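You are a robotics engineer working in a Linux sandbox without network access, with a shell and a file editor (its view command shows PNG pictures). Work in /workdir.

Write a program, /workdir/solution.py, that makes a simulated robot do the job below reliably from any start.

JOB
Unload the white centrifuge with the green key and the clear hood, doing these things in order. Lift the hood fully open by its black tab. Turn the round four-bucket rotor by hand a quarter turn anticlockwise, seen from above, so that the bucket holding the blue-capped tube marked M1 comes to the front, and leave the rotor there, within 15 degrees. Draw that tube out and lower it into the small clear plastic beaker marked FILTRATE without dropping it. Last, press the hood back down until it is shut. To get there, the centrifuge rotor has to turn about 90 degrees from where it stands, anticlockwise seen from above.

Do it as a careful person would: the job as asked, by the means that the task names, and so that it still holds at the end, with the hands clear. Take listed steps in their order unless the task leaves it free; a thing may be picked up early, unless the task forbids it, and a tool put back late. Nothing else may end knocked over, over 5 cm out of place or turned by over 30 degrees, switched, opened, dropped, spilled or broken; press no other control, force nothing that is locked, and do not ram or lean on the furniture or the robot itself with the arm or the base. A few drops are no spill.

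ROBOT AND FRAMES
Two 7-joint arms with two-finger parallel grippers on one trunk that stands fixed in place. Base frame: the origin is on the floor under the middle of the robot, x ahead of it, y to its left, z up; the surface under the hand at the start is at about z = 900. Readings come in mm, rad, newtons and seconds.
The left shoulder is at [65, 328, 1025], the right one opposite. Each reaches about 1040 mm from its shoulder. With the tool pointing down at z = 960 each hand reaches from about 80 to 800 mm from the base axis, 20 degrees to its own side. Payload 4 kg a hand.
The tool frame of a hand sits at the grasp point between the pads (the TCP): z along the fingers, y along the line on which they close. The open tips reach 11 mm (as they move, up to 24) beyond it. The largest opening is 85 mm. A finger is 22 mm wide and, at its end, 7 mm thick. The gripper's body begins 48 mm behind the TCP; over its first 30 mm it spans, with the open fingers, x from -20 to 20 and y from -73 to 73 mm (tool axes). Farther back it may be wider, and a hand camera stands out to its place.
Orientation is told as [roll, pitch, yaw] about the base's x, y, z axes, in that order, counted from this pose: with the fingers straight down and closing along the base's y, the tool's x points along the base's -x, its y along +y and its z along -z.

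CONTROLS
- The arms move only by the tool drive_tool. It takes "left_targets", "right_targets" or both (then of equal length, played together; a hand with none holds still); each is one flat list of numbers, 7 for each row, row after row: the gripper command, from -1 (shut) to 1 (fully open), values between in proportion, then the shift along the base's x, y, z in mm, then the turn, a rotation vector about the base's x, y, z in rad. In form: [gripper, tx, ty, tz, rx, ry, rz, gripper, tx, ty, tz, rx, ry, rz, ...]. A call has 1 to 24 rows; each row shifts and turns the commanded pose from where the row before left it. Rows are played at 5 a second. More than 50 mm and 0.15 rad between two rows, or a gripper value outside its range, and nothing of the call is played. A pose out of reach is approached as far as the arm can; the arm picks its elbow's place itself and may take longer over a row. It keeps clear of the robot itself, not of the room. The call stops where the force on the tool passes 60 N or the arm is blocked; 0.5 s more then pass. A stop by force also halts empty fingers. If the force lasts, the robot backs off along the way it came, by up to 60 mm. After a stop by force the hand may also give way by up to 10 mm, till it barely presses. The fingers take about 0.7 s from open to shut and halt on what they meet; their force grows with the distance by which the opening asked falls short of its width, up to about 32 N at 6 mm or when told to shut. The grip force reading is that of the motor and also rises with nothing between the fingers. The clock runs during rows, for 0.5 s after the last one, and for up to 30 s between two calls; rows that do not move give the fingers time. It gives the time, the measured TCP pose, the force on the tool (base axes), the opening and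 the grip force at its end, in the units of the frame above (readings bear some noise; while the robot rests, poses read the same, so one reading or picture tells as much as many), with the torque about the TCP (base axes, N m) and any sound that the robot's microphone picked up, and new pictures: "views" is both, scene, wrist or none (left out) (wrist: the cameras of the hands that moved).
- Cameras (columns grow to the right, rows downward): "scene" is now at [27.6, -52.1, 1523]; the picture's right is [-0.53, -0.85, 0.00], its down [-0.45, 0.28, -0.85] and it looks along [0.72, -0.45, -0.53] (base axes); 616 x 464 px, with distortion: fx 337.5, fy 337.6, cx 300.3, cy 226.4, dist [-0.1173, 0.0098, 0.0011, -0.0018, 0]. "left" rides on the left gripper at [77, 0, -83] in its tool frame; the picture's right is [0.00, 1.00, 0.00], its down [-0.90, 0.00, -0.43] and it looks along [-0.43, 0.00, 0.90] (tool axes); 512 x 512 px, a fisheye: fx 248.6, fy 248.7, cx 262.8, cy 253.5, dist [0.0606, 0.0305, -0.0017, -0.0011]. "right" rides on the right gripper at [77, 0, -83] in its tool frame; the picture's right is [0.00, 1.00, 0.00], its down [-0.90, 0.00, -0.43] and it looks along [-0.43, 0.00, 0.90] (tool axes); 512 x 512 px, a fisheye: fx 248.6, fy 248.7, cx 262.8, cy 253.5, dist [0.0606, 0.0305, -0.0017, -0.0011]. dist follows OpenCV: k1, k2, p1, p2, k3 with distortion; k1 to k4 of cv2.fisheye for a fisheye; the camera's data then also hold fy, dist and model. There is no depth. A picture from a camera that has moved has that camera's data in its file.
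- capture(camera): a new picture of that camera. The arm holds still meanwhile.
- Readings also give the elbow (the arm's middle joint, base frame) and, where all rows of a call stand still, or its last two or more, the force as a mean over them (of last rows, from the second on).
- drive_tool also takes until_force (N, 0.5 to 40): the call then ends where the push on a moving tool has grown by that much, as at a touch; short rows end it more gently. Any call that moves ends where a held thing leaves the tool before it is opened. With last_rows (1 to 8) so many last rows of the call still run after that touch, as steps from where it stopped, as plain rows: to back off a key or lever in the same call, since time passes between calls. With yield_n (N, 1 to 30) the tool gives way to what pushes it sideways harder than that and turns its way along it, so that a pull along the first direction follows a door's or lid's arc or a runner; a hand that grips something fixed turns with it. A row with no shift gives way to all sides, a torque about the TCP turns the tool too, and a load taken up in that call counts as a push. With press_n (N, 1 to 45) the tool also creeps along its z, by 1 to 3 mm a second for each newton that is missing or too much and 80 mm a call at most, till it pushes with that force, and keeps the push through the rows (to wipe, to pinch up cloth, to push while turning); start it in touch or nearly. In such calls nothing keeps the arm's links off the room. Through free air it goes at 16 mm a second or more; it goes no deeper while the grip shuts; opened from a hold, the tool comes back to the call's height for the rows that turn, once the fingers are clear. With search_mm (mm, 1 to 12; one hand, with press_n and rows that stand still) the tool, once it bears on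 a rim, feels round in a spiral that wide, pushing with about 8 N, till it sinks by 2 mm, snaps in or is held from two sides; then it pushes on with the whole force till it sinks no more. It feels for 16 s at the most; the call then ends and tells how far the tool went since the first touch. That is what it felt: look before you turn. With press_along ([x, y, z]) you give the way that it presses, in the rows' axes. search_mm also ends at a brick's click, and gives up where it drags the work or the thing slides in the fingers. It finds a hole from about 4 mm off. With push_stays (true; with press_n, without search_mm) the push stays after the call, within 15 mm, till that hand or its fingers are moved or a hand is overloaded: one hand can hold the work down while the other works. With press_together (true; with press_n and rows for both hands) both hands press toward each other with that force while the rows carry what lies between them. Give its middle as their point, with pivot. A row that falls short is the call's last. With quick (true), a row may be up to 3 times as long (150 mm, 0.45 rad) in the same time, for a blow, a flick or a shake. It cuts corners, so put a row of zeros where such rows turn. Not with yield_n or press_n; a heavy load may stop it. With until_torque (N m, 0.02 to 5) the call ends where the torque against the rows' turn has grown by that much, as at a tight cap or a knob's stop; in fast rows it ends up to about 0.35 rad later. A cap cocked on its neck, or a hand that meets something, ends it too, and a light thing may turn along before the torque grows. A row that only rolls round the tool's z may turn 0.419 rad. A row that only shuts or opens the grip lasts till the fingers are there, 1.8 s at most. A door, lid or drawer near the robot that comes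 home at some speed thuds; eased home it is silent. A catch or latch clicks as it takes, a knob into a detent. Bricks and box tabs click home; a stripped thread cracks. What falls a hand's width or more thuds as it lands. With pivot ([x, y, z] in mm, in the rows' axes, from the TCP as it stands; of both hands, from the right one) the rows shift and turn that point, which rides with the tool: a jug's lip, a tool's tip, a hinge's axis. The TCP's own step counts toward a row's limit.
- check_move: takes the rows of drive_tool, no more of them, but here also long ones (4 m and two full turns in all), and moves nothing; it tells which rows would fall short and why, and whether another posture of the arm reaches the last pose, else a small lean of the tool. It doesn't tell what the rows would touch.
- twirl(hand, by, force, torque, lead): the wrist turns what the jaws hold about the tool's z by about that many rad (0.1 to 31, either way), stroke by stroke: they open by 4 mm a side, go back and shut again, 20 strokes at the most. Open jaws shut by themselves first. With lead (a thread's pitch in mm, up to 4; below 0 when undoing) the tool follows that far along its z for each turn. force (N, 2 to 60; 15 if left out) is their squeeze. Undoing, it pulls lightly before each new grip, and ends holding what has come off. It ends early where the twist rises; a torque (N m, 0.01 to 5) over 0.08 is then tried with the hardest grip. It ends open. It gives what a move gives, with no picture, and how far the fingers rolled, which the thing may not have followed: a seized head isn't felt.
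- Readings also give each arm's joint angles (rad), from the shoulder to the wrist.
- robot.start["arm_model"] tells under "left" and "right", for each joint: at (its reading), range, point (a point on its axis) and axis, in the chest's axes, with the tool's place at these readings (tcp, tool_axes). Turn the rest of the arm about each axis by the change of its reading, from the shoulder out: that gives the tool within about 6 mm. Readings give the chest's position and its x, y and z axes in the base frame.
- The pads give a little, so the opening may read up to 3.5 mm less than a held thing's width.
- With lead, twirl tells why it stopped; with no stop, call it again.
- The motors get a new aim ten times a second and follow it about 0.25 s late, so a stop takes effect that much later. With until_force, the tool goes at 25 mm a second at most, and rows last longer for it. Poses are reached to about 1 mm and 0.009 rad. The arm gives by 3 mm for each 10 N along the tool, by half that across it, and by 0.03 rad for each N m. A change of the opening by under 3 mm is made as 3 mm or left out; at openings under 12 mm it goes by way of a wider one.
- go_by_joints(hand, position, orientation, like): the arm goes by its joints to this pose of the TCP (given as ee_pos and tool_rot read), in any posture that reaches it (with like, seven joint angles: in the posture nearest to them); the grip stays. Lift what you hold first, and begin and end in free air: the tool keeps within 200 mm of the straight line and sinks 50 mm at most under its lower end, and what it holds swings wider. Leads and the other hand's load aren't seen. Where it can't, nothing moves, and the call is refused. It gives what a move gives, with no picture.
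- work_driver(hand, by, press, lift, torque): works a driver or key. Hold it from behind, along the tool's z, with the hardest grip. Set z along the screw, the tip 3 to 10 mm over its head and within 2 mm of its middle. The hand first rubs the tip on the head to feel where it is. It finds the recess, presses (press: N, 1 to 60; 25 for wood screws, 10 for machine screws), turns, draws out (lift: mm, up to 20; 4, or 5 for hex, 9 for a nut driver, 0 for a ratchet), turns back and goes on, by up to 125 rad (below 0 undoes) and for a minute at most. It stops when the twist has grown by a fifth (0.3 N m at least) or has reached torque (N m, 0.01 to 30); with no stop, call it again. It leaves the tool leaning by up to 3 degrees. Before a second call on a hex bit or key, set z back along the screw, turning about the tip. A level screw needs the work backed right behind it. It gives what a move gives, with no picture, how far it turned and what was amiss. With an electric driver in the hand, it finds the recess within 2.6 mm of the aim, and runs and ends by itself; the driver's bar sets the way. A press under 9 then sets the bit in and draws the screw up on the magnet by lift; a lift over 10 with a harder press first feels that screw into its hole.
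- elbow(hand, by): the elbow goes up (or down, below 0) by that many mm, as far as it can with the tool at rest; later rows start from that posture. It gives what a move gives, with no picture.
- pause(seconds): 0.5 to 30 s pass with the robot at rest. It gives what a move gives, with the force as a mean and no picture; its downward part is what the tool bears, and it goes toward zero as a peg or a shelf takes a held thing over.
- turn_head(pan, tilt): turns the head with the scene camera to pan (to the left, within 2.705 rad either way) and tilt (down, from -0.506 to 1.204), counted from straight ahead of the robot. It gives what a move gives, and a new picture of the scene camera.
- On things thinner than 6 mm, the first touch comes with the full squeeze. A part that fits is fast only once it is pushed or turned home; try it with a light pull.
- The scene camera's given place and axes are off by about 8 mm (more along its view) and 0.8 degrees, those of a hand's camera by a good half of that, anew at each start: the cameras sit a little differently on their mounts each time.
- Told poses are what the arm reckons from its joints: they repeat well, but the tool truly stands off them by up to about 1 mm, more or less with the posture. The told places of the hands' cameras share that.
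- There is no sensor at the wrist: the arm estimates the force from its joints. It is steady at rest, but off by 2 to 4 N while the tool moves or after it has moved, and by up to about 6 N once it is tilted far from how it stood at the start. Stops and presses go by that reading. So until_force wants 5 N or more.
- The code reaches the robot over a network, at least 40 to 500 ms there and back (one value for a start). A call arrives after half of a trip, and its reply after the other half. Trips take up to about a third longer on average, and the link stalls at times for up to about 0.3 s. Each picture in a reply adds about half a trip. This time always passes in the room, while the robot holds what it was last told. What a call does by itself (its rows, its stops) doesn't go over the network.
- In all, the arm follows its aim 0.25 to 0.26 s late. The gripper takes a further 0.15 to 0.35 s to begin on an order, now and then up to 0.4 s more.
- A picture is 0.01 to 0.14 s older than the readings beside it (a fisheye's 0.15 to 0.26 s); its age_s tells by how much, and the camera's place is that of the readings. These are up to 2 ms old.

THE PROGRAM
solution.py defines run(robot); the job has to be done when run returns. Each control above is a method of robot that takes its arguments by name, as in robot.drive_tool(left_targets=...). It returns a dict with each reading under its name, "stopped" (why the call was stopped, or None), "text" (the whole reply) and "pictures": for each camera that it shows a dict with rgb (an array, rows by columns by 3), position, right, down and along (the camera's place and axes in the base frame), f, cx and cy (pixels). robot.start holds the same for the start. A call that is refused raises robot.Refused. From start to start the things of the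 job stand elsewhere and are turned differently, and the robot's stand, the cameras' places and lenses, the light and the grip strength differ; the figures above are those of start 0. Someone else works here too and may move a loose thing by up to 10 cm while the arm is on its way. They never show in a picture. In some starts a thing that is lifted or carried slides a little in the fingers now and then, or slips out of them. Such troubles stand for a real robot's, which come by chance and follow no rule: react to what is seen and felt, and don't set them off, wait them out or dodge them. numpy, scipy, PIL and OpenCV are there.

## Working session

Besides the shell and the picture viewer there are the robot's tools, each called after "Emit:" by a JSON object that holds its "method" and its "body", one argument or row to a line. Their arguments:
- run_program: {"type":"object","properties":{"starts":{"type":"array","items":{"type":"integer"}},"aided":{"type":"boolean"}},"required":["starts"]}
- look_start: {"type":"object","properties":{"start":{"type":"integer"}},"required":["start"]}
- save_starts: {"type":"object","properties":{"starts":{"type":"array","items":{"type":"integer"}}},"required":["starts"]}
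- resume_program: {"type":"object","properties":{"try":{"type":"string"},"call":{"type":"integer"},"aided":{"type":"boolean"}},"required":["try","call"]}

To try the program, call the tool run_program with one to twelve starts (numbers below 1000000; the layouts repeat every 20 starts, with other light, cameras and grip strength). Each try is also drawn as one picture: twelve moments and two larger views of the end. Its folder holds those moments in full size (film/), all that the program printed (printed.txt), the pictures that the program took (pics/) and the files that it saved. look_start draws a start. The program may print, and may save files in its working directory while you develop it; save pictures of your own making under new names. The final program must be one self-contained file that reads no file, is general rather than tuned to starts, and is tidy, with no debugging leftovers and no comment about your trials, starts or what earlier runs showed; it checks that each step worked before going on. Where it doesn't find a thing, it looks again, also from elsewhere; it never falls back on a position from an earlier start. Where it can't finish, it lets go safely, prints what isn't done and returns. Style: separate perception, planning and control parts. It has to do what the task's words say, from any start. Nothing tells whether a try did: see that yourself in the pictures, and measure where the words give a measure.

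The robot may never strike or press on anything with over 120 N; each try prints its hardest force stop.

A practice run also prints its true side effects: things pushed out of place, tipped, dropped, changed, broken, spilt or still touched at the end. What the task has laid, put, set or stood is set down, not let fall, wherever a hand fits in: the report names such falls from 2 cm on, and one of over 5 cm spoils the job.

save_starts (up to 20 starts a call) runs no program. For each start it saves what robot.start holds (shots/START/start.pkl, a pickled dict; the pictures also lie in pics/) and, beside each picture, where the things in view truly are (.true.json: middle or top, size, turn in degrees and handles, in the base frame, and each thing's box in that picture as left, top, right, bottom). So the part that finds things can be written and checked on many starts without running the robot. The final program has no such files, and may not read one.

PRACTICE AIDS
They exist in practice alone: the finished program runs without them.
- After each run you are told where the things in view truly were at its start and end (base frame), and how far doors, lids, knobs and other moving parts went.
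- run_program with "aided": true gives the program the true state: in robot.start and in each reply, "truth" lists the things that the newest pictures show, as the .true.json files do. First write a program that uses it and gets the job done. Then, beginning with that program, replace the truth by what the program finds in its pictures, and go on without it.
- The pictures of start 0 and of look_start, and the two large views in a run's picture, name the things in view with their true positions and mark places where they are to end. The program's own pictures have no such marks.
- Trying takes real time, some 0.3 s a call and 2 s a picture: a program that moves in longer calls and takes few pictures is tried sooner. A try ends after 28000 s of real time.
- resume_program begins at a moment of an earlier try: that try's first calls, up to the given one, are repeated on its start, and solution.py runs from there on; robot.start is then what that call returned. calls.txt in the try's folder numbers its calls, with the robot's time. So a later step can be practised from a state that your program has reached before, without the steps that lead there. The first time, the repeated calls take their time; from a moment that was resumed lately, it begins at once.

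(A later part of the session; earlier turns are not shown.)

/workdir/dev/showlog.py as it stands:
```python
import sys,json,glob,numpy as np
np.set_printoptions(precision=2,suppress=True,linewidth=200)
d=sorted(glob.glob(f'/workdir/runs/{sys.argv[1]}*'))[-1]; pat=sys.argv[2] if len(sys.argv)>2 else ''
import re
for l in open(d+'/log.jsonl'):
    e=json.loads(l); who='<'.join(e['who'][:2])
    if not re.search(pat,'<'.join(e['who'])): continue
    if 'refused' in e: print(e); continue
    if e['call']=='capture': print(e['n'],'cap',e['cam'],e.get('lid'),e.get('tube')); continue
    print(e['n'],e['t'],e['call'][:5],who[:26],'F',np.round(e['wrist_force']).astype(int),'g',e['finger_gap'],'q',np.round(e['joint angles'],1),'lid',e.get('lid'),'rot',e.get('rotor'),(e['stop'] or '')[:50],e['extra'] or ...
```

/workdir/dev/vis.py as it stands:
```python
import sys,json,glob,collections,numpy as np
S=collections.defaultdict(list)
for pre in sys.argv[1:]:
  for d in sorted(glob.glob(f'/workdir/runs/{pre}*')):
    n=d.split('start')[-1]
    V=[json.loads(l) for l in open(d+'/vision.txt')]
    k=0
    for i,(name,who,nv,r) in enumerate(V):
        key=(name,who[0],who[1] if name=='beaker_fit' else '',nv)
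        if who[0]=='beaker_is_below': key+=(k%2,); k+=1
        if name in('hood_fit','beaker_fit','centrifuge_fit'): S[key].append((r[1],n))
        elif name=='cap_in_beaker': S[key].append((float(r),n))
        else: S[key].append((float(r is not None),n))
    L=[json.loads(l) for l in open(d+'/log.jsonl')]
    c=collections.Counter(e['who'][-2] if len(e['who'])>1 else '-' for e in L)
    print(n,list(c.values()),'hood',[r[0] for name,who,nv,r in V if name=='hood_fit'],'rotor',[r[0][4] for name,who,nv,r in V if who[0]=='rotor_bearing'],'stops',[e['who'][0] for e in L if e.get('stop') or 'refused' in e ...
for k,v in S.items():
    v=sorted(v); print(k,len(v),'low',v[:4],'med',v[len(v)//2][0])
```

```bash
cd /workdir/dev; python3 vis.py 021 | cut -c1-330 | head -4; for r in 10 3 19 12; do python3 - <<E
import json
V=[json.loads(l) for l in open('/workdir/runs/021_start$r/vision.txt')]
print($r,[(w[0][:6],r) for n,w,k,r in V if n=='beaker_fit' and w[0]=='beaker_is_below'])
print([(k,r) for n,w,k,r in V if n=='hood_fit' and k>1])
E
done; python3 showlog.py 021_start10 'lower_tube' | cut -c1-200 | sed -n 6,40p
```

```text
10 [16, 42, 56, 30, 85, 44] hood [10.4, 11.2, 72.8, 78.0, 77.2, 77.2, 78.0, 13.6, 14.0, 14.0, 14.0, 1.6, 0.0] rotor [90.0, 134.8, 179.5, 179.3, 179.5, -180.9, 179.6] stops ['let_go', 'lower_tube', 'lower_tube', 'press_shut']
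12 [14, 38, 44, 28, 60, 48] hood [37.6, 37.6, 74.0, 78.0, 77.6, 77.6, 47.2, 47.6, 47.2, 47.6, 0.0, 0.0] rotor [90.1, 132.8, -179.5, -179.5, -179.6, 180.1] stops ['lower_tube', 'lower_tube', 'press_shut']
19 [14, 40, 44, 28, 51, 62] hood [10.8, 10.8, 68.8, 77.6, 76.8, 76.8, 60.4, 60.4, 28.0, 27.6, 28.0, 27.6, 0.0, 0.0] rotor [90.0, 129.5, 179.9, 179.8, 179.6, 179.6] stops ['lower_tube', 'lower_tube', 'press_shut']
3 [14, 40, 46, 32, 48, 44] hood [38.4, 38.4, 72.4, 78.0, 77.2, 77.2, 18.0, 17.6, 18.0, 17.6, 0.0, 0.0] rotor [90.0, 135.1, 178.3, 178.4, -181.8, 178.0] stops ['lower_tube', 'lower_tube', 'press_shut']
10 [('beaker', [[228.2, -473.2], 0.29]), ('beaker', [[228.2, -473.5], 0.29]), ('beaker', [[228.1, -473.6], 0.26]), ('beaker', [[228.2, -473.4], 0.21]), ('beaker', [[228.1, -473.5], 0.22]), ('beaker', [[228.6, -473.3], 0.38]), ('beaker', [[228.5, -473.7], 0.67]), ('beaker', [[228.3, -473.5], 0.99])]
[(4, [11.2, 0.18]), (4, [14.0, 0.15]), (4, [14.0, 0.15]), (4, [0.0, 0.14])]
3 [('beaker', [[575.7, 252.4], 0.75]), ('beaker', [[575.8, 252.7], 0.6]), ('beaker', [[576.0, 252.5], 0.96])]
[(4, [38.4, 0.12]), (4, [17.6, 0.18]), (4, [17.6, 0.19]), (4, [0.0, 0.21])]
19 [('beaker', [[671.0, 89.7], 0.67]), ('beaker', [[671.0, 89.9], 0.48]), ('beaker', [[671.4, 90.1], 0.99])]
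[(4, [10.8, 0.18]), (4, [60.4, 0.13]), (4, [27.6, 0.17]), (4, [27.6, 0.16]), (4, [0.0, 0.18])]
12 [('beaker', [[488.0, -168.9], 0.43]), ('beaker', [[488.0, -169.2], 0.53]), ('beaker', [[487.8, -169.4], 0.96])]
[(4, [37.6, 0.16]), (4, [47.6, 0.15]), (4, [47.6, 0.13]), (4, [0.0, 0.17])]
142 cap right 77.3 [[[138.0, -505.0, 1063.0], 0]]
143 287.2 drive lower_tube<move_tube F [-1  1  1] g 26.4 q [ 0.2 -0.6  0.7  2.1  0.1  1.2  0.8] lid 77.3 rot 89.6  
144 cap right 77.3 [[[249.0, -465.0, 1033.0], 0]]
145 289.1 drive lower_tube<move_tube F [-1  0 -1] g 26.4 q [ 0.2 -0.6  0.7  2.   0.1  1.3  0.8] lid 77.3 rot 89.6  
146 291.1 drive look_from<face_beaker F [ 1  2 -1] g 26.4 q [ 0.1 -0.8  0.8  1.9  0.2  1.5  0.9] lid 77.3 rot 89.6  
147 cap right 77.3 [[[139.0, -505.0, 1063.0], 0]]
148 293.4 drive lower_tube<move_tube F [-1  0  0] g 26.4 q [ 0.2 -0.6  0.7  2.1  0.1  1.2  0.8] lid 77.3 rot 89.6  
149 cap right 77.3 [[[249.0, -465.0, 1033.0], 0]]
150 295.3 drive lower_tube<move_tube F [0 3 0] g 26.4 q [ 0.2 -0.6  0.7  2.   0.1  1.3  0.8] lid 77.3 rot 89.6  
151 297.2 drive look_from<face_beaker F [0 1 1] g 26.4 q [ 0.1 -0.8  0.8  1.9  0.2  1.5  0.9] lid 77.3 rot 89.6  
152 cap right 77.3 [[[139.0, -505.0, 1063.0], 0]]
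153 299.6 drive lower_tube<move_tube F [0 1 0] g 26.4 q [ 0.2 -0.6  0.7  2.1  0.1  1.2  0.8] lid 77.3 rot 89.6  
154 cap right 77.3 [[[249.0, -465.0, 1033.0], 0]]
155 301.5 drive lower_tube<move_tube F [ 0  1 -2] g 26.4 q [ 0.2 -0.6  0.7  2.   0.1  1.3  0.8] lid 77.3 rot 89.6  
156 303.4 drive look_from<face_beaker F [0 2 2] g 26.4 q [ 0.1 -0.8  0.8  1.9  0.2  1.5  0.9] lid 77.3 rot 89.6  
157 cap right 77.3 [[[139.0, -504.0, 1063.0], 0]]
158 305.7 drive lower_tube<move_tube F [0 2 1] g 26.4 q [ 0.2 -0.6  0.7  2.1  0.1  1.2  0.8] lid 77.3 rot 89.6  
159 cap right 77.3 [[[249.0, -465.0, 1033.0], 0]]
160 307.6 drive lower_tube<move_tube F [0 2 0] g 26.4 q [ 0.2 -0.6  0.7  2.   0.1  1.3  0.8] lid 77.3 rot 89.6  
161 309.6 drive look_from<face_beaker F [0 1 0] g 26.4 q [ 0.1 -0.8  0.8  1.9  0.2  1.5  0.9] lid 77.3 rot 89.6  
162 cap right 77.3 [[[139.0, -504.0, 1062.0], 0]]
163 311.9 drive lower_tube<move_tube F [-1  2 -2] g 26.4 q [ 0.2 -0.6  0.7  2.1  0.1  1.2  0.8] lid 77.3 rot 89.6  
164 cap right 77.3 [[[249.0, -464.0, 1033.0], 0]]
165 313.8 drive lower_tube<move_tube F [0 2 0] g 26.4 q [ 0.2 -0.6  0.7  2.   0.1  1.3  0.8] lid 77.3 rot 89.6  
189 370.5 drive look_from<face_beaker F [0 2 0] g 26.7 q [ 0.2 -0.8  0.8  1.9  0.2  1.6  0.9] lid 77.1 rot 89.6  
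190 cap right 77.1 [[[138.0, -506.0, 1063.0], 1]]
191 372.9 drive lower_tube<move_tube F [-1  1  1] g 26.7 q [ 0.3 -0.6  0.8  2.1  0.1  1.2  0.8] lid 77.1 rot 89.6  
192 cap right 77.1 [[[247.0, -467.0, 1033.0], 1]]
193 375.5 drive lower_tube<move_tube F [-1  2  2] g 26.7 q [ 0.3 -0.6  0.8  2.1  0.1  1.2  0.8] lid 77.1 rot 89.6 stopped in row 10 (right hand): the force on the t 
194 377.7 drive lower_tube<move_tube F [0 2 0] g 26.7 q [ 0.3 -0.6  0.7  2.   0.1  1.3  0.7] lid 77.1 rot 89.6  
195 379.7 drive look_from<face_beaker F [0 1 1] g 26.7 q [ 0.2 -0.8  0.8  1.9  0.2  1.6  0.9] lid 77.1 rot 89.6  
196 cap right 77.1 [[[134.0, -506.0, 1063.0], 1]]
197 382.0 drive lower_tube<move_tube F [-1  2  2] g 26.7 q [ 0.3 -0.6  0.8  2.1  0.2  1.3  0.8] lid 77.1 rot 89.6  
198 cap right 77.1 [[[225.0, -474.0, 1033.0], 1]]
199 386.9 drive lower_tube<move_tube F [-1  2  0] g 26.7 q [ 0.3 -0.6  0.9  2.3  0.2  1.1  0.8] lid 77.1 rot 89.6  
```

```bash
cd /workdir/dev; cat build.sh; wc -l parts/*; cat parts/1_base.py parts/2_*.py
```

```text
#!/bin/bash
# build.sh stub|dev|final [extra files]
cd /workdir/dev; m=$1; shift
case $m in
 stub) cat parts/1_base.py stub_eyes.py parts/3_plan.py parts/4_control.py parts/5_job.py "$@" hook.py > ../solution.py;;
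 dev) cat parts/[1-5]*.py "$@" hook.py > ../solution.py;;
 final) cat parts/[1-5]*.py > ../solution.py;;
esac
python3 -m py_compile ../solution.py && wc -l ../solution.py; rm -rf ../__pycache__
  125 parts/1_base.py
  397 parts/2_perception.py
  293 parts/3_plan.py
  139 parts/4_control.py
  441 parts/5_job.py
 1395 total
"""Unload the centrifuge: lift the hood, turn the rotor, move the tube to the beaker, shut the hood.

The parts are: sizes and geometry, perception, planning, control, and the job's steps.
Lengths are in mm and angles in degrees, except for joint angles and what is sent to the robot.
"""
import math
from collections import deque, namedtuple
from contextlib import suppress
from itertools import combinations, product

import cv2
import numpy as np
from scipy import ndimage, optimize
from scipy.spatial.transform import Rotation

# =====================================================================================
# Sizes and geometry
# =====================================================================================
# Sizes of the centrifuge are in its own frame: the origin is on the bench under the
# rotor's axis, x points to the back, y to the left (seen from the front) and z up.

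BENCH_HEIGHT = 900.0
BODY_FRONT, BODY_SIDE, BODY_HEIGHT = -182.0, 120.0, 82.0
BOWL_RADIUS, BOWL_TOP = 88.6, 135.0
HINGE = np.array([103.0, 0.0, 81.0])
HOOD_BOX = np.array([[-100.0, -100.0, 81.0], [100.0, 100.0, 180.0]])
TAB_BOX = np.array([[-122.3, -20.0, 171.5], [-100.0, 20.0, 176.0]])
HOOD_TRAVEL = 88.0
BUCKET_ORBIT, BUCKET_WIDTH, BUCKET_TOP = 48.0, 40.0, 140.0
FRONT = 180.0  # bearing of the front bucket, anticlockwise from the x axis
TUBE_LENGTH, TUBE_WIDTH, TUBE_SEAT = 75.0, 25.0, 94.0
CAP_LENGTH, CAP_WIDTH = 13.0, 27.0
BEAKER_HEIGHT, BEAKER_FLOOR = 70.0, 4.0

FULL_OPENING = 85.0
FINGER_HALF_WIDTH = 11.0
FINGERTIP = 23.5  # how far the half shut fingers reach beyond the TCP
CAMERA_ON_HAND = np.array([77.0, 0.0, -83.0])
FINGERS_DOWN = np.diag([-1.0, 1.0, -1.0])
UP = np.array([0.0, 0.0, 1.0])


class Unfinished(Exception):
    """A step of the job could not be done."""


class OutOfReach(Unfinished):
    """The arm has no pose for what is wanted."""


class Setback(Unfinished):
    """Something went wrong that a new look and another try may mend."""


def require(condition, trouble):
    if not condition:
        raise Setback(trouble)


def turn(axis, degrees):
    """Rotation matrix about the x, y or z axis; a stack of them for an array of angles."""
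    vectors = np.radians(degrees)[..., None] * np.eye(3)["xyz".index(axis)]
    return Rotation.from_rotvec(vectors.reshape(-1, 3)).as_matrix().reshape(vectors.shape + (3,))


def rotate(axes, vector):
    return (axes @ np.asarray(vector, float)[..., None])[..., 0]


def wrap(degrees):
    return (degrees + 180.0) % 360.0 - 180.0


def bearing(vector):
    return np.degrees(np.arctan2(vector[..., 1], vector[..., 0]))


def grid(*values):
    """All combinations of the values, as one flat array for each of them."""
    return [axis.ravel() for axis in np.meshgrid(*map(np.atleast_1d, values), indexing="ij")]


class Pose(namedtuple("Pose", "place axes")):
    """A frame, or a stack of frames: its origin, and its axes as the columns of a matrix."""

    def point(self, local):
        return self.place + rotate(self.axes, local)

    def local(self, point):
        return rotate(np.swapaxes(self.axes, -1, -2), np.asarray(point, float) - self.place)

    def carry(self, pose):
        """A pose that is given in this frame, in the outer frame."""
        return Pose(self.point(pose.place), self.axes @ pose.axes)

    def shifted(self, step):
        return Pose(self.place + step, self.axes)

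    def backed(self, distance, rise=0.0):
        """A hand's pose drawn back along the fingers and raised toward its camera."""
        return Pose(self.point([rise, 0.0, -distance]), self.axes)

    def pick(self, index):
        return Pose(self.place[index], self.axes[index])

    @property
    def heading(self):
        return float(bearing(self.axes[:, 0]))


def upright_frame(place, heading):
    return Pose(np.asarray(place, float), turn("z", heading))


def hood_frame(centrifuge, angle):
    """The centrifuge's frame, swung along with the hood."""
    swing = turn("y", angle)
    return centrifuge.carry(Pose(HINGE - rotate(swing, HINGE), swing))


def bucket_point(angle, height):
    """A point on the axis of the bucket at that bearing, in the centrifuge's frame."""
    return rotate(turn("z", angle), [BUCKET_ORBIT, 0.0, height])


# =====================================================================================
# Perception
# =====================================================================================

# Points on visible contours, each with the contour's direction. A thin bright line is a
# ridge; any other contour is an edge that has its brighter side to the left.
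Outline = namedtuple("Outline", "points directions is_ridge")
Fit = namedtuple("Fit", "values support")

PANEL_FRAME = Pose(np.array([-146.3, 0.0, 57.0]), turn("y", -33.5))
PANEL = ((-40.7, -111.8), (37.0, 111.8))
DISPLAY = ((-12.0, -10.1), (14.5, 90.8))
KEY, KEY_WIDTH = np.array([-143.3, -60.0, 63.0]), 20.0
RING_RADIUS, RING_HEIGHT = 17.9, 139.0  # the middle of a bucket's bright rim
BEAKER_RADIUS = 27.8
STANDING_CAP = BEAKER_FLOOR + TUBE_LENGTH - CAP_LENGTH / 2.0
GREEN, BLUE = 1, 2
MOUNT_SPREAD = np.array([3.0, 3.0, 7.0, 0.35, 0.35, 0.35])


def unit(vectors):
    return vectors / np.linalg.norm(vectors, axis=-1, keepdims=True)


def square_to(vectors):
    return vectors[..., ::-1] * [1.0, -1.0]


def joined(*outlines):
    return Outline(*map(np.concatenate, zip(*outlines)))


def placed(outline, frame):
    return Outline(frame.point(outline.points), rotate(frame.axes, outline.directions), outline.is_ridge)


def circle(middle, radius, count):
    spokes = turn("z", np.arange(count) * 360.0 / count)
    return Outline(middle + radius * spokes[..., 0], spokes[..., 1], np.ones(count, bool))


def edge(start, end, step):
    count = math.ceil(np.linalg.norm(end - start) / step)
    shares = (np.arange(count)[:, None] + 0.5) / count
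    return Outline(start + shares * (end - start), np.tile(unit(end - start), (count, 1)), np.zeros(count, bool))


def rectangle(low, high, bright):
    corners = np.array([(*low, 0.0), (high[0], low[1], 0.0), (*high, 0.0), (low[0], high[1], 0.0)])
    corners = corners if bright else corners[::-1]
    return joined(*(edge(start, end, 9.0) for start, end in zip(corners, np.roll(corners, -1, axis=0))))


def box_outline(box, step):
    corners = np.unique(np.stack(grid(*box.T), -1), axis=0)
    return joined(*(edge(start, end, step) for start, end in combinations(corners, 2)
                    if np.count_nonzero(start != end) == 1))


def body_outline():
    panel = joined(rectangle(*PANEL, bright=False), rectangle(*DISPLAY, bright=True))
    return joined(placed(panel, PANEL_FRAME), circle(UP * BOWL_TOP, BOWL_RADIUS, 40))


def rotor_outline(angle):
    return joined(*(circle(bucket_point(angle + quarter, RING_HEIGHT), RING_RADIUS, 16)
                    for quarter in (0.0, 90.0, 180.0, 270.0)))


class View:
    """A picture with its camera. mount is the camera's shift and turn from its told place."""

    def __init__(self, picture, mount, finger_gap=None):
        axes = np.array([picture["right"], picture["down"], picture["along"]], float).T
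        self.told = Pose(np.array(picture["position"], float), Rotation.from_matrix(axes).as_matrix())
        self.mount, self.finger_gap = mount, finger_gap
        self.focal = np.array([picture["f"], picture.get("fy", picture["f"])], float)
        self.centre = np.array([picture["cx"], picture["cy"]], float)
        self.distortion = np.array(picture.get("dist", np.zeros(5)), float)
        self.is_fisheye = picture.get("model") == "fisheye"
        self.colours = cv2.GaussianBlur(np.asarray(picture["rgb"], np.float32), (0, 0), 0.6)
        self.grey = self.colours.mean(axis=2)

    @property
    def camera(self):
        swing = Rotation.from_rotvec(np.radians(self.mount[3:])).as_matrix()
        return self.told.carry(Pose(self.mount[:3], swing))

    def project(self, points):
        local = self.camera.local(points)
        aside = np.linalg.norm(local[..., :2], axis=-1, keepdims=True) + 1e-9
        off_axis = np.arctan2(aside, local[..., 2:])
        if self.is_fisheye:
            angle = np.minimum(off_axis, 1.5)
            radius = angle * np.polyval([*self.distortion[::-1], 1.0], angle ** 2)
            return self.centre + self.focal * local[..., :2] / aside * radius
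        k1, k2, p1, p2, k3 = self.distortion
        flat = local[..., :2] / aside * np.tan(np.minimum(off_axis, 1.0))
        square = np.sum(flat ** 2, axis=-1, keepdims=True)
        gain = np.polyval([k3, k2, k1, 1.0], square) + 2.0 * (flat @ [p2, p1])[..., None]
        return self.centre + self.focal * (flat * gain + square * [p2, p1])

    def on_level(self, pixel, height):
        """Where the pixel's ray meets the level at that height; None if it never does."""
        matrix = np.vstack([np.column_stack([np.diag(self.focal), self.centre]), UP])
        lens = cv2.fisheye if self.is_fisheye else cv2
        flat = lens.undistortPoints(np.array([[pixel]], float), matrix, self.distortion)
        camera = self.camera
        ray = rotate(camera.axes, np.append(flat, 1.0))
        distance = (height - camera.place[2]) / ray[2]
        return camera.place + distance * ray if distance > 0.0 else None

    def shows(self, pixels):
        """Whether pixels are in the picture and, on a hand, clear of the fingers."""
        inside = np.all((pixels > 3.0) & (pixels < np.array(self.grey.shape[::-1]) - 4.0), axis=-1)
        across, down = np.moveaxis((pixels - self.centre) / self.focal, -1, 0)
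        if self.finger_gap is None:
            return inside
        between = (np.abs(across) < min(0.17, self.finger_gap / 270.0)) & (down < 0.57)
        return inside & (np.hypot(across, down) < 1.1) & ((down < 0.11) | between)

    def brightness(self, pixels):
        return ndimage.map_coordinates(self.grey, [pixels[..., 1], pixels[..., 0]], order=1, mode="nearest")

    def pixel_size(self, point):
        return np.linalg.norm(point - self.told.place, axis=-1) / self.focal[0]

    def spots(self, channel, height, width):
        """The places of green or blue spots that would be about that wide at that height."""
        colours = self.colours / self.colours.mean(axis=(0, 1)) * self.grey.mean()
        others = np.delete(colours, channel, axis=2).max(axis=2)
        vivid = (colours[..., channel] - others) / (colours[..., channel] + 25.0) > 0.13
        _, _, stats, middles = cv2.connectedComponentsWithStats(vivid.astype(np.uint8))
        places = []
        for area, middle in zip(stats[1:, cv2.CC_STAT_AREA], middles[1:]):
            place = self.on_level(middle, height) if area > 4 else None
            if place is not None and 0.45 < 1.13 * area ** 0.5 * self.pixel_size(place) / width < 1.6:
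                places.append(place)
        return places

    def across(self, outline):
        """The outline's pixels, and its normals in the picture."""
        pixels = self.project(outline.points)
        return pixels, square_to(unit(self.project(outline.points + outline.directions) - pixels))

    def edge_strength(self, outline):
        """How much more the brightness changes across the outline than along it; what is in sight."""
        pixels, normals = self.across(outline)
        changes = []
        for step in (normals, square_to(normals)):
            ahead, behind = self.brightness(pixels + step), self.brightness(pixels - step)
            changes.append(np.tanh(20.0 * np.abs(ahead - behind) / (ahead + behind + 30.0)))
        return changes[0] - changes[1], self.shows(pixels)

    def trace(self, outline, reach):
        """Looks across the outline, reach pixels to each side, for its contours.

        Gives the pixels found, the normals there, the contrasts, and which points are in sight.
        """
        pixels, normals = self.across(outline)
        offsets = np.arange(-reach - 2.5, reach + 2.6, 0.5)
        profile = self.brightness(pixels[..., None, :] + offsets[:, None] * normals[..., None, :])
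        flanks = np.maximum(profile[..., :-8], profile[..., 8:])
        ridges = profile[..., 4:-4] - (profile[..., :-8] + profile[..., 8:] + 2.0 * flanks) / 4.0
        response = np.where(outline.is_ridge[..., None], ridges, profile[..., 6:-2] - profile[..., 2:-6])
        best = np.argmax(response[..., 1:-1], axis=-1)[..., None] + 1
        before, peak, after, level = (np.take_along_axis(values, best + step, -1) for values, step in
                                      ((response, -1), (response, 0), (response, 1), (profile, 4)))
        between = np.clip((after - before) / np.maximum(4.0 * peak - 2.0 * (before + after), 1e-3), -1, 1)
        found = pixels + (offsets[best + 4] + 0.5 * between) * normals
        return found, normals, (peak / (level + 15.0))[..., 0], self.shows(pixels)


def clearness(contrast):
    """From 0 for mere grain to 1 for a clear contour."""
    return np.clip((contrast - 0.05) / 0.1, 0.0, 1.0)


def fit_outline(views, outline_at, guess, spread, reaches, free_mount=False):
    """Adjusts the values that place an outline, and if asked the camera's mount, to the views.

    The support is the share of the outline in sight that lies on clear contours in the end.
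    """
    count = len(guess)
    if free_mount:
        guess, spread = np.append(guess, np.zeros(6)), np.append(spread, MOUNT_SPREAD)

    def outline_with(steps):
        values = guess + steps * spread
        if free_mount:
            for view in views:
                view.mount = values[count:]
        return outline_at(values[:count])

    def misfit(steps, traces):
        points = outline_with(steps).points
        errors = np.concatenate([
            np.sum((view.project(points) - found) * normals, axis=-1) * clearness(contrast) * in_sight
            for view, (found, normals, contrast, in_sight) in zip(views, traces)])
        return np.append(np.arctan(errors / 0.7), steps)

    steps = np.zeros(len(guess))
    for reach in reaches:
        outline = outline_with(steps)
        traces = [view.trace(outline, reach) for view in views]
        steps = optimize.least_squares(misfit, steps, args=(traces,), max_nfev=12, ftol=1e-4).x
    outline = outline_with(steps)
    traces = [view.trace(outline, 0.5) for view in views]
    clear = np.concatenate([clearness(contrast)[in_sight] for _, _, contrast, in_sight in traces])
    return Fit((guess + steps * spread)[:count], clear.sum() / max(len(clear), 0.4 * len(outline.points)))


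def centrifuge_fit(views, guess, spread, reaches, rotor_angle=None, free_mount=False):
    """Fits the centrifuge's x, y, z and heading, and the rotor's angle if a guess is given."""
    body = body_outline()

    def outline_at(values):
        outline = body if rotor_angle is None else joined(body, rotor_outline(values[4]))
        return placed(outline, upright_frame(values[:3], values[3]))

    fit = fit_outline(views, outline_at, np.array([*guess.place, guess.heading, rotor_angle or 0.0]),
                      np.array([*spread, 10.0]), reaches, free_mount)
    return upright_frame(fit.values[:3], fit.values[3]), fit.values[4], fit.support


def spot_centrifuge(views):
    """The centrifuge's rough frame, from a green key with the panel and the bowl around it."""
    body, axes = body_outline(), turn("z", np.arange(0.0, 360.0, 1.5))
    best, best_score = None, 0.4
    for view in views:
        for key in view.spots(GREEN, BENCH_HEIGHT + KEY[2], KEY_WIDTH)[:12]:
            frames = Pose(key - rotate(axes, KEY), axes)
            _, _, contrast, in_sight = view.trace(placed(body, frames.pick(np.s_[:, None])), 1.5)
            guess = frames.pick(np.argmax(np.sum(clearness(contrast) * in_sight, axis=1)))
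            frame, _, _ = centrifuge_fit([view], guess, (10.0, 10.0, 2.0, 4.0), (4.0, 2.0, 1.0))
            _, _, contrast, in_sight = view.trace(placed(body, frame), 0.5)
            score = np.mean(clearness(contrast) * in_sight)
            if score > best_score:
                best, best_score = frame, score
    return best


def tube_bearing(view, centrifuge):
    """The rough bearing of the blue cap in the rotor, or None."""
    cap_height = centrifuge.place[2] + TUBE_SEAT + TUBE_LENGTH - 5.0
    for cap in map(centrifuge.local, view.spots(BLUE, cap_height, CAP_WIDTH)):
        if abs(np.linalg.norm(cap[:2]) - BUCKET_ORBIT) < 12.0:
            return float(bearing(cap))
    return None


def survey_centrifuge(views, rough):
    """The centrifuge's exact frame and the hand camera's mount, from views of several sides."""
    rough, _, _ = centrifuge_fit(views, rough, (8.0, 8.0, 2.0, 3.0), (9.0, 5.0, 3.0), None, True)
    angles = [angle for angle in (tube_bearing(view, rough) for view in views) if angle is not None]
    level = upright_frame([*rough.place[:2], BENCH_HEIGHT], rough.heading)
    frame, _, support = centrifuge_fit(views, level, (8.0, 8.0, 2.0, 3.0), (6.0, 3.0, 1.5, 1.5),
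                                       angles[0] if angles else None, True)
    return frame if support > 0.6 else None


def track_centrifuge(view, last):
    """The centrifuge's frame in a new view: where it last was, or else wherever it is seen."""
    frame, _, support = centrifuge_fit([view], last, (1.5, 1.5, 0.3, 0.4), (3.0, 2.0, 1.0))
    if support > 0.6:
        return frame
    rough = spot_centrifuge([view])
    if rough is None:
        return None
    level = upright_frame([*rough.place[:2], last.place[2]], rough.heading)
    frame, _, support = centrifuge_fit([view], level, (8.0, 8.0, 0.3, 3.0), (4.0, 2.0, 1.0))
    return frame if support > 0.6 else None


def rotor_bearing(view, centrifuge, guess):
    """The exact bearing of the bucket that stands near the guess."""
    _, angle, _ = centrifuge_fit([view], centrifuge, (0.5, 0.5, 0.3, 0.2), (9.0, 5.0, 2.0, 1.0), guess)
    return float(angle)


def edge_scores(views, outline, frames):
    """For each of the frames, how well the outline lies on edges of either kind."""
    outlines = placed(outline, frames.pick(np.s_[:, None]))
    strength, in_sight = np.concatenate([view.edge_strength(outlines) for view in views], axis=-1)
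    return np.sum(strength * in_sight, axis=1) / np.maximum(in_sight.sum(axis=1), 0.4 * len(outline.points))


def hood_fit(views, centrifuge):
    """The hood's angle from its edges and its tab's. The support is its lead over any other angle."""
    angles = np.arange(-2.0, HOOD_TRAVEL + 2.0, 0.4)
    outline = joined(box_outline(HOOD_BOX, 4.0), box_outline(TAB_BOX, 2.0))
    scores = edge_scores(views, outline, hood_frame(centrifuge, angles))
    best = float(angles[np.argmax(scores)])
    return Fit(max(best, 0.0), scores.max() - scores[np.abs(angles - best) > 4.0].max())


def beaker_candidates(view, middle, reach):
    """Places on the bench, best first, over which the view shows a ring like the beaker's rim."""
    step = max(view.pixel_size(middle) * 0.6, 1.0)
    flank = 2.2 * view.pixel_size(middle)
    margin = math.ceil((BEAKER_RADIUS + flank) / step)
    offsets = step * np.arange(-math.ceil(reach / step) - margin, math.ceil(reach / step) + margin + 1)
    places = middle + np.stack(np.meshgrid(offsets, offsets, [0.0], indexing="ij"), -1)[:, :, 0]
    pixels = view.project(places + UP * BEAKER_HEIGHT)
    top_view = np.where(view.shows(pixels), view.brightness(pixels), np.nan).astype(np.float32)
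    inner = len(offsets) - 2 * margin

    def moved(shift):
        row, column = margin + np.round(shift[:2] / step).astype(int)
        return top_view[row:row + inner, column:column + inner]

    spokes, scores = turn("z", np.arange(0.0, 360.0, 10.0))[..., 0], 0.0
    for spoke in spokes:
        inside, rim, outside = (moved(spoke * (BEAKER_RADIUS + each)) for each in (-flank, 0.0, flank))
        contrast = (rim - np.maximum(inside, outside)) / (rim + 15.0)
        scores = scores + np.nan_to_num(clearness(contrast) + 0.1 * contrast) / len(spokes)
    peaks = np.argwhere((scores == ndimage.maximum_filter(scores, margin)) & (scores > 0.3))
    peaks = sorted(map(tuple, peaks), key=lambda peak: -scores[peak])[:6]
    return [(float(scores[peak]), places[margin:, margin:][peak]) for peak in peaks]


def beaker_fit(views, guess):
    """The beaker's place near the guess and the support for it.

    With two or more views the rim's height and radius are measured too, and have to be right.
    """
    looseness = 0.02 if len(views) == 1 else 1.0
    expected = np.append(guess + UP * BEAKER_HEIGHT, BEAKER_RADIUS)
    fit = fit_outline(views, lambda values: circle(values[:3], values[3], 48), expected,
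                      np.array([6.0, 6.0, 12.0 * looseness, 3.0 * looseness]), (5.0, 3.0, 1.5))
    right_size = np.all(np.abs(fit.values - expected)[2:] < [9.0, 2.5])
    return np.append(fit.values[:2], guess[2]), fit.support * right_size


def spot_beaker(view, middle, reach):
    """The place of the beaker within reach of the middle, or None."""
    for _, guess in beaker_candidates(view, middle, reach):
        place, support = beaker_fit([view], guess)
        if support > 0.7:
            return place
    return None


def cap_in_beaker(view, beaker):
    middle = beaker + UP * STANDING_CAP
    return any(np.linalg.norm(cap - middle) < 20.0 for cap in view.spots(BLUE, middle[2], CAP_WIDTH))


def caps_at(views, height):
    """Blue caps at that height: only those are seen at the same place of its level in two views."""
    pairs = product(*(view.spots(BLUE, height, TUBE_WIDTH) for view in views))
    return [(one + other) / 2.0 for one, other in pairs if np.linalg.norm(one - other) < 8.0]


def standing_tubes(views, bench):
    return [cap - UP * STANDING_CAP for cap in caps_at(views, bench + STANDING_CAP)]


def spot_lying_tube(views, bench):
    """The frame of a tube that lies on the bench, or None. Its z runs from its foot, its x down."""
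    sides = np.array([[0.0, -TUBE_WIDTH / 2.0, 0.0], [0.0, TUBE_WIDTH / 2.0, TUBE_LENGTH - CAP_LENGTH]])
    axes = turn("z", np.arange(0.0, 360.0, 2.0)) @ turn("y", 90.0)
    best, best_score = None, 0.15
    for cap in caps_at(views, bench + CAP_WIDTH / 2.0):
        frames = Pose(cap - rotate(axes, UP * (TUBE_LENGTH - CAP_LENGTH / 2.0)), axes)
        scores = edge_scores(views, box_outline(sides, 2.0), frames)
        if scores.max() > best_score:
            best, best_score = frames.pick(np.argmax(scores)), scores.max()
    return best


def spot_loose_tube(views, lost_at):
    """The frame of a tube that stands where it was lost, or that lies on the bench; or None."""
    for foot in standing_tubes(views, lost_at[2]):
        if np.linalg.norm(foot - lost_at) < 50.0:
            return upright_frame(foot, 0.0)
    return spot_lying_tube(views, lost_at[2])


class Eyes:
    """Takes pictures, and keeps what has been learnt about the cameras' mounts."""

    def __init__(self, robot, arms):
        self.robot, self.arms = robot, arms
        self.mounts = {}

    def view(self, camera, picture):
        finger_gap = self.arms[camera].gap if camera in self.arms else None
        return View(picture, self.mounts.get(camera, np.zeros(6)), finger_gap)

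    def first_views(self):
        return [self.view(camera, picture) for camera, picture in self.robot.start["pictures"].items()]

    def look(self, camera):
        return self.view(camera, self.robot.capture(camera=camera)["pictures"][camera])
```

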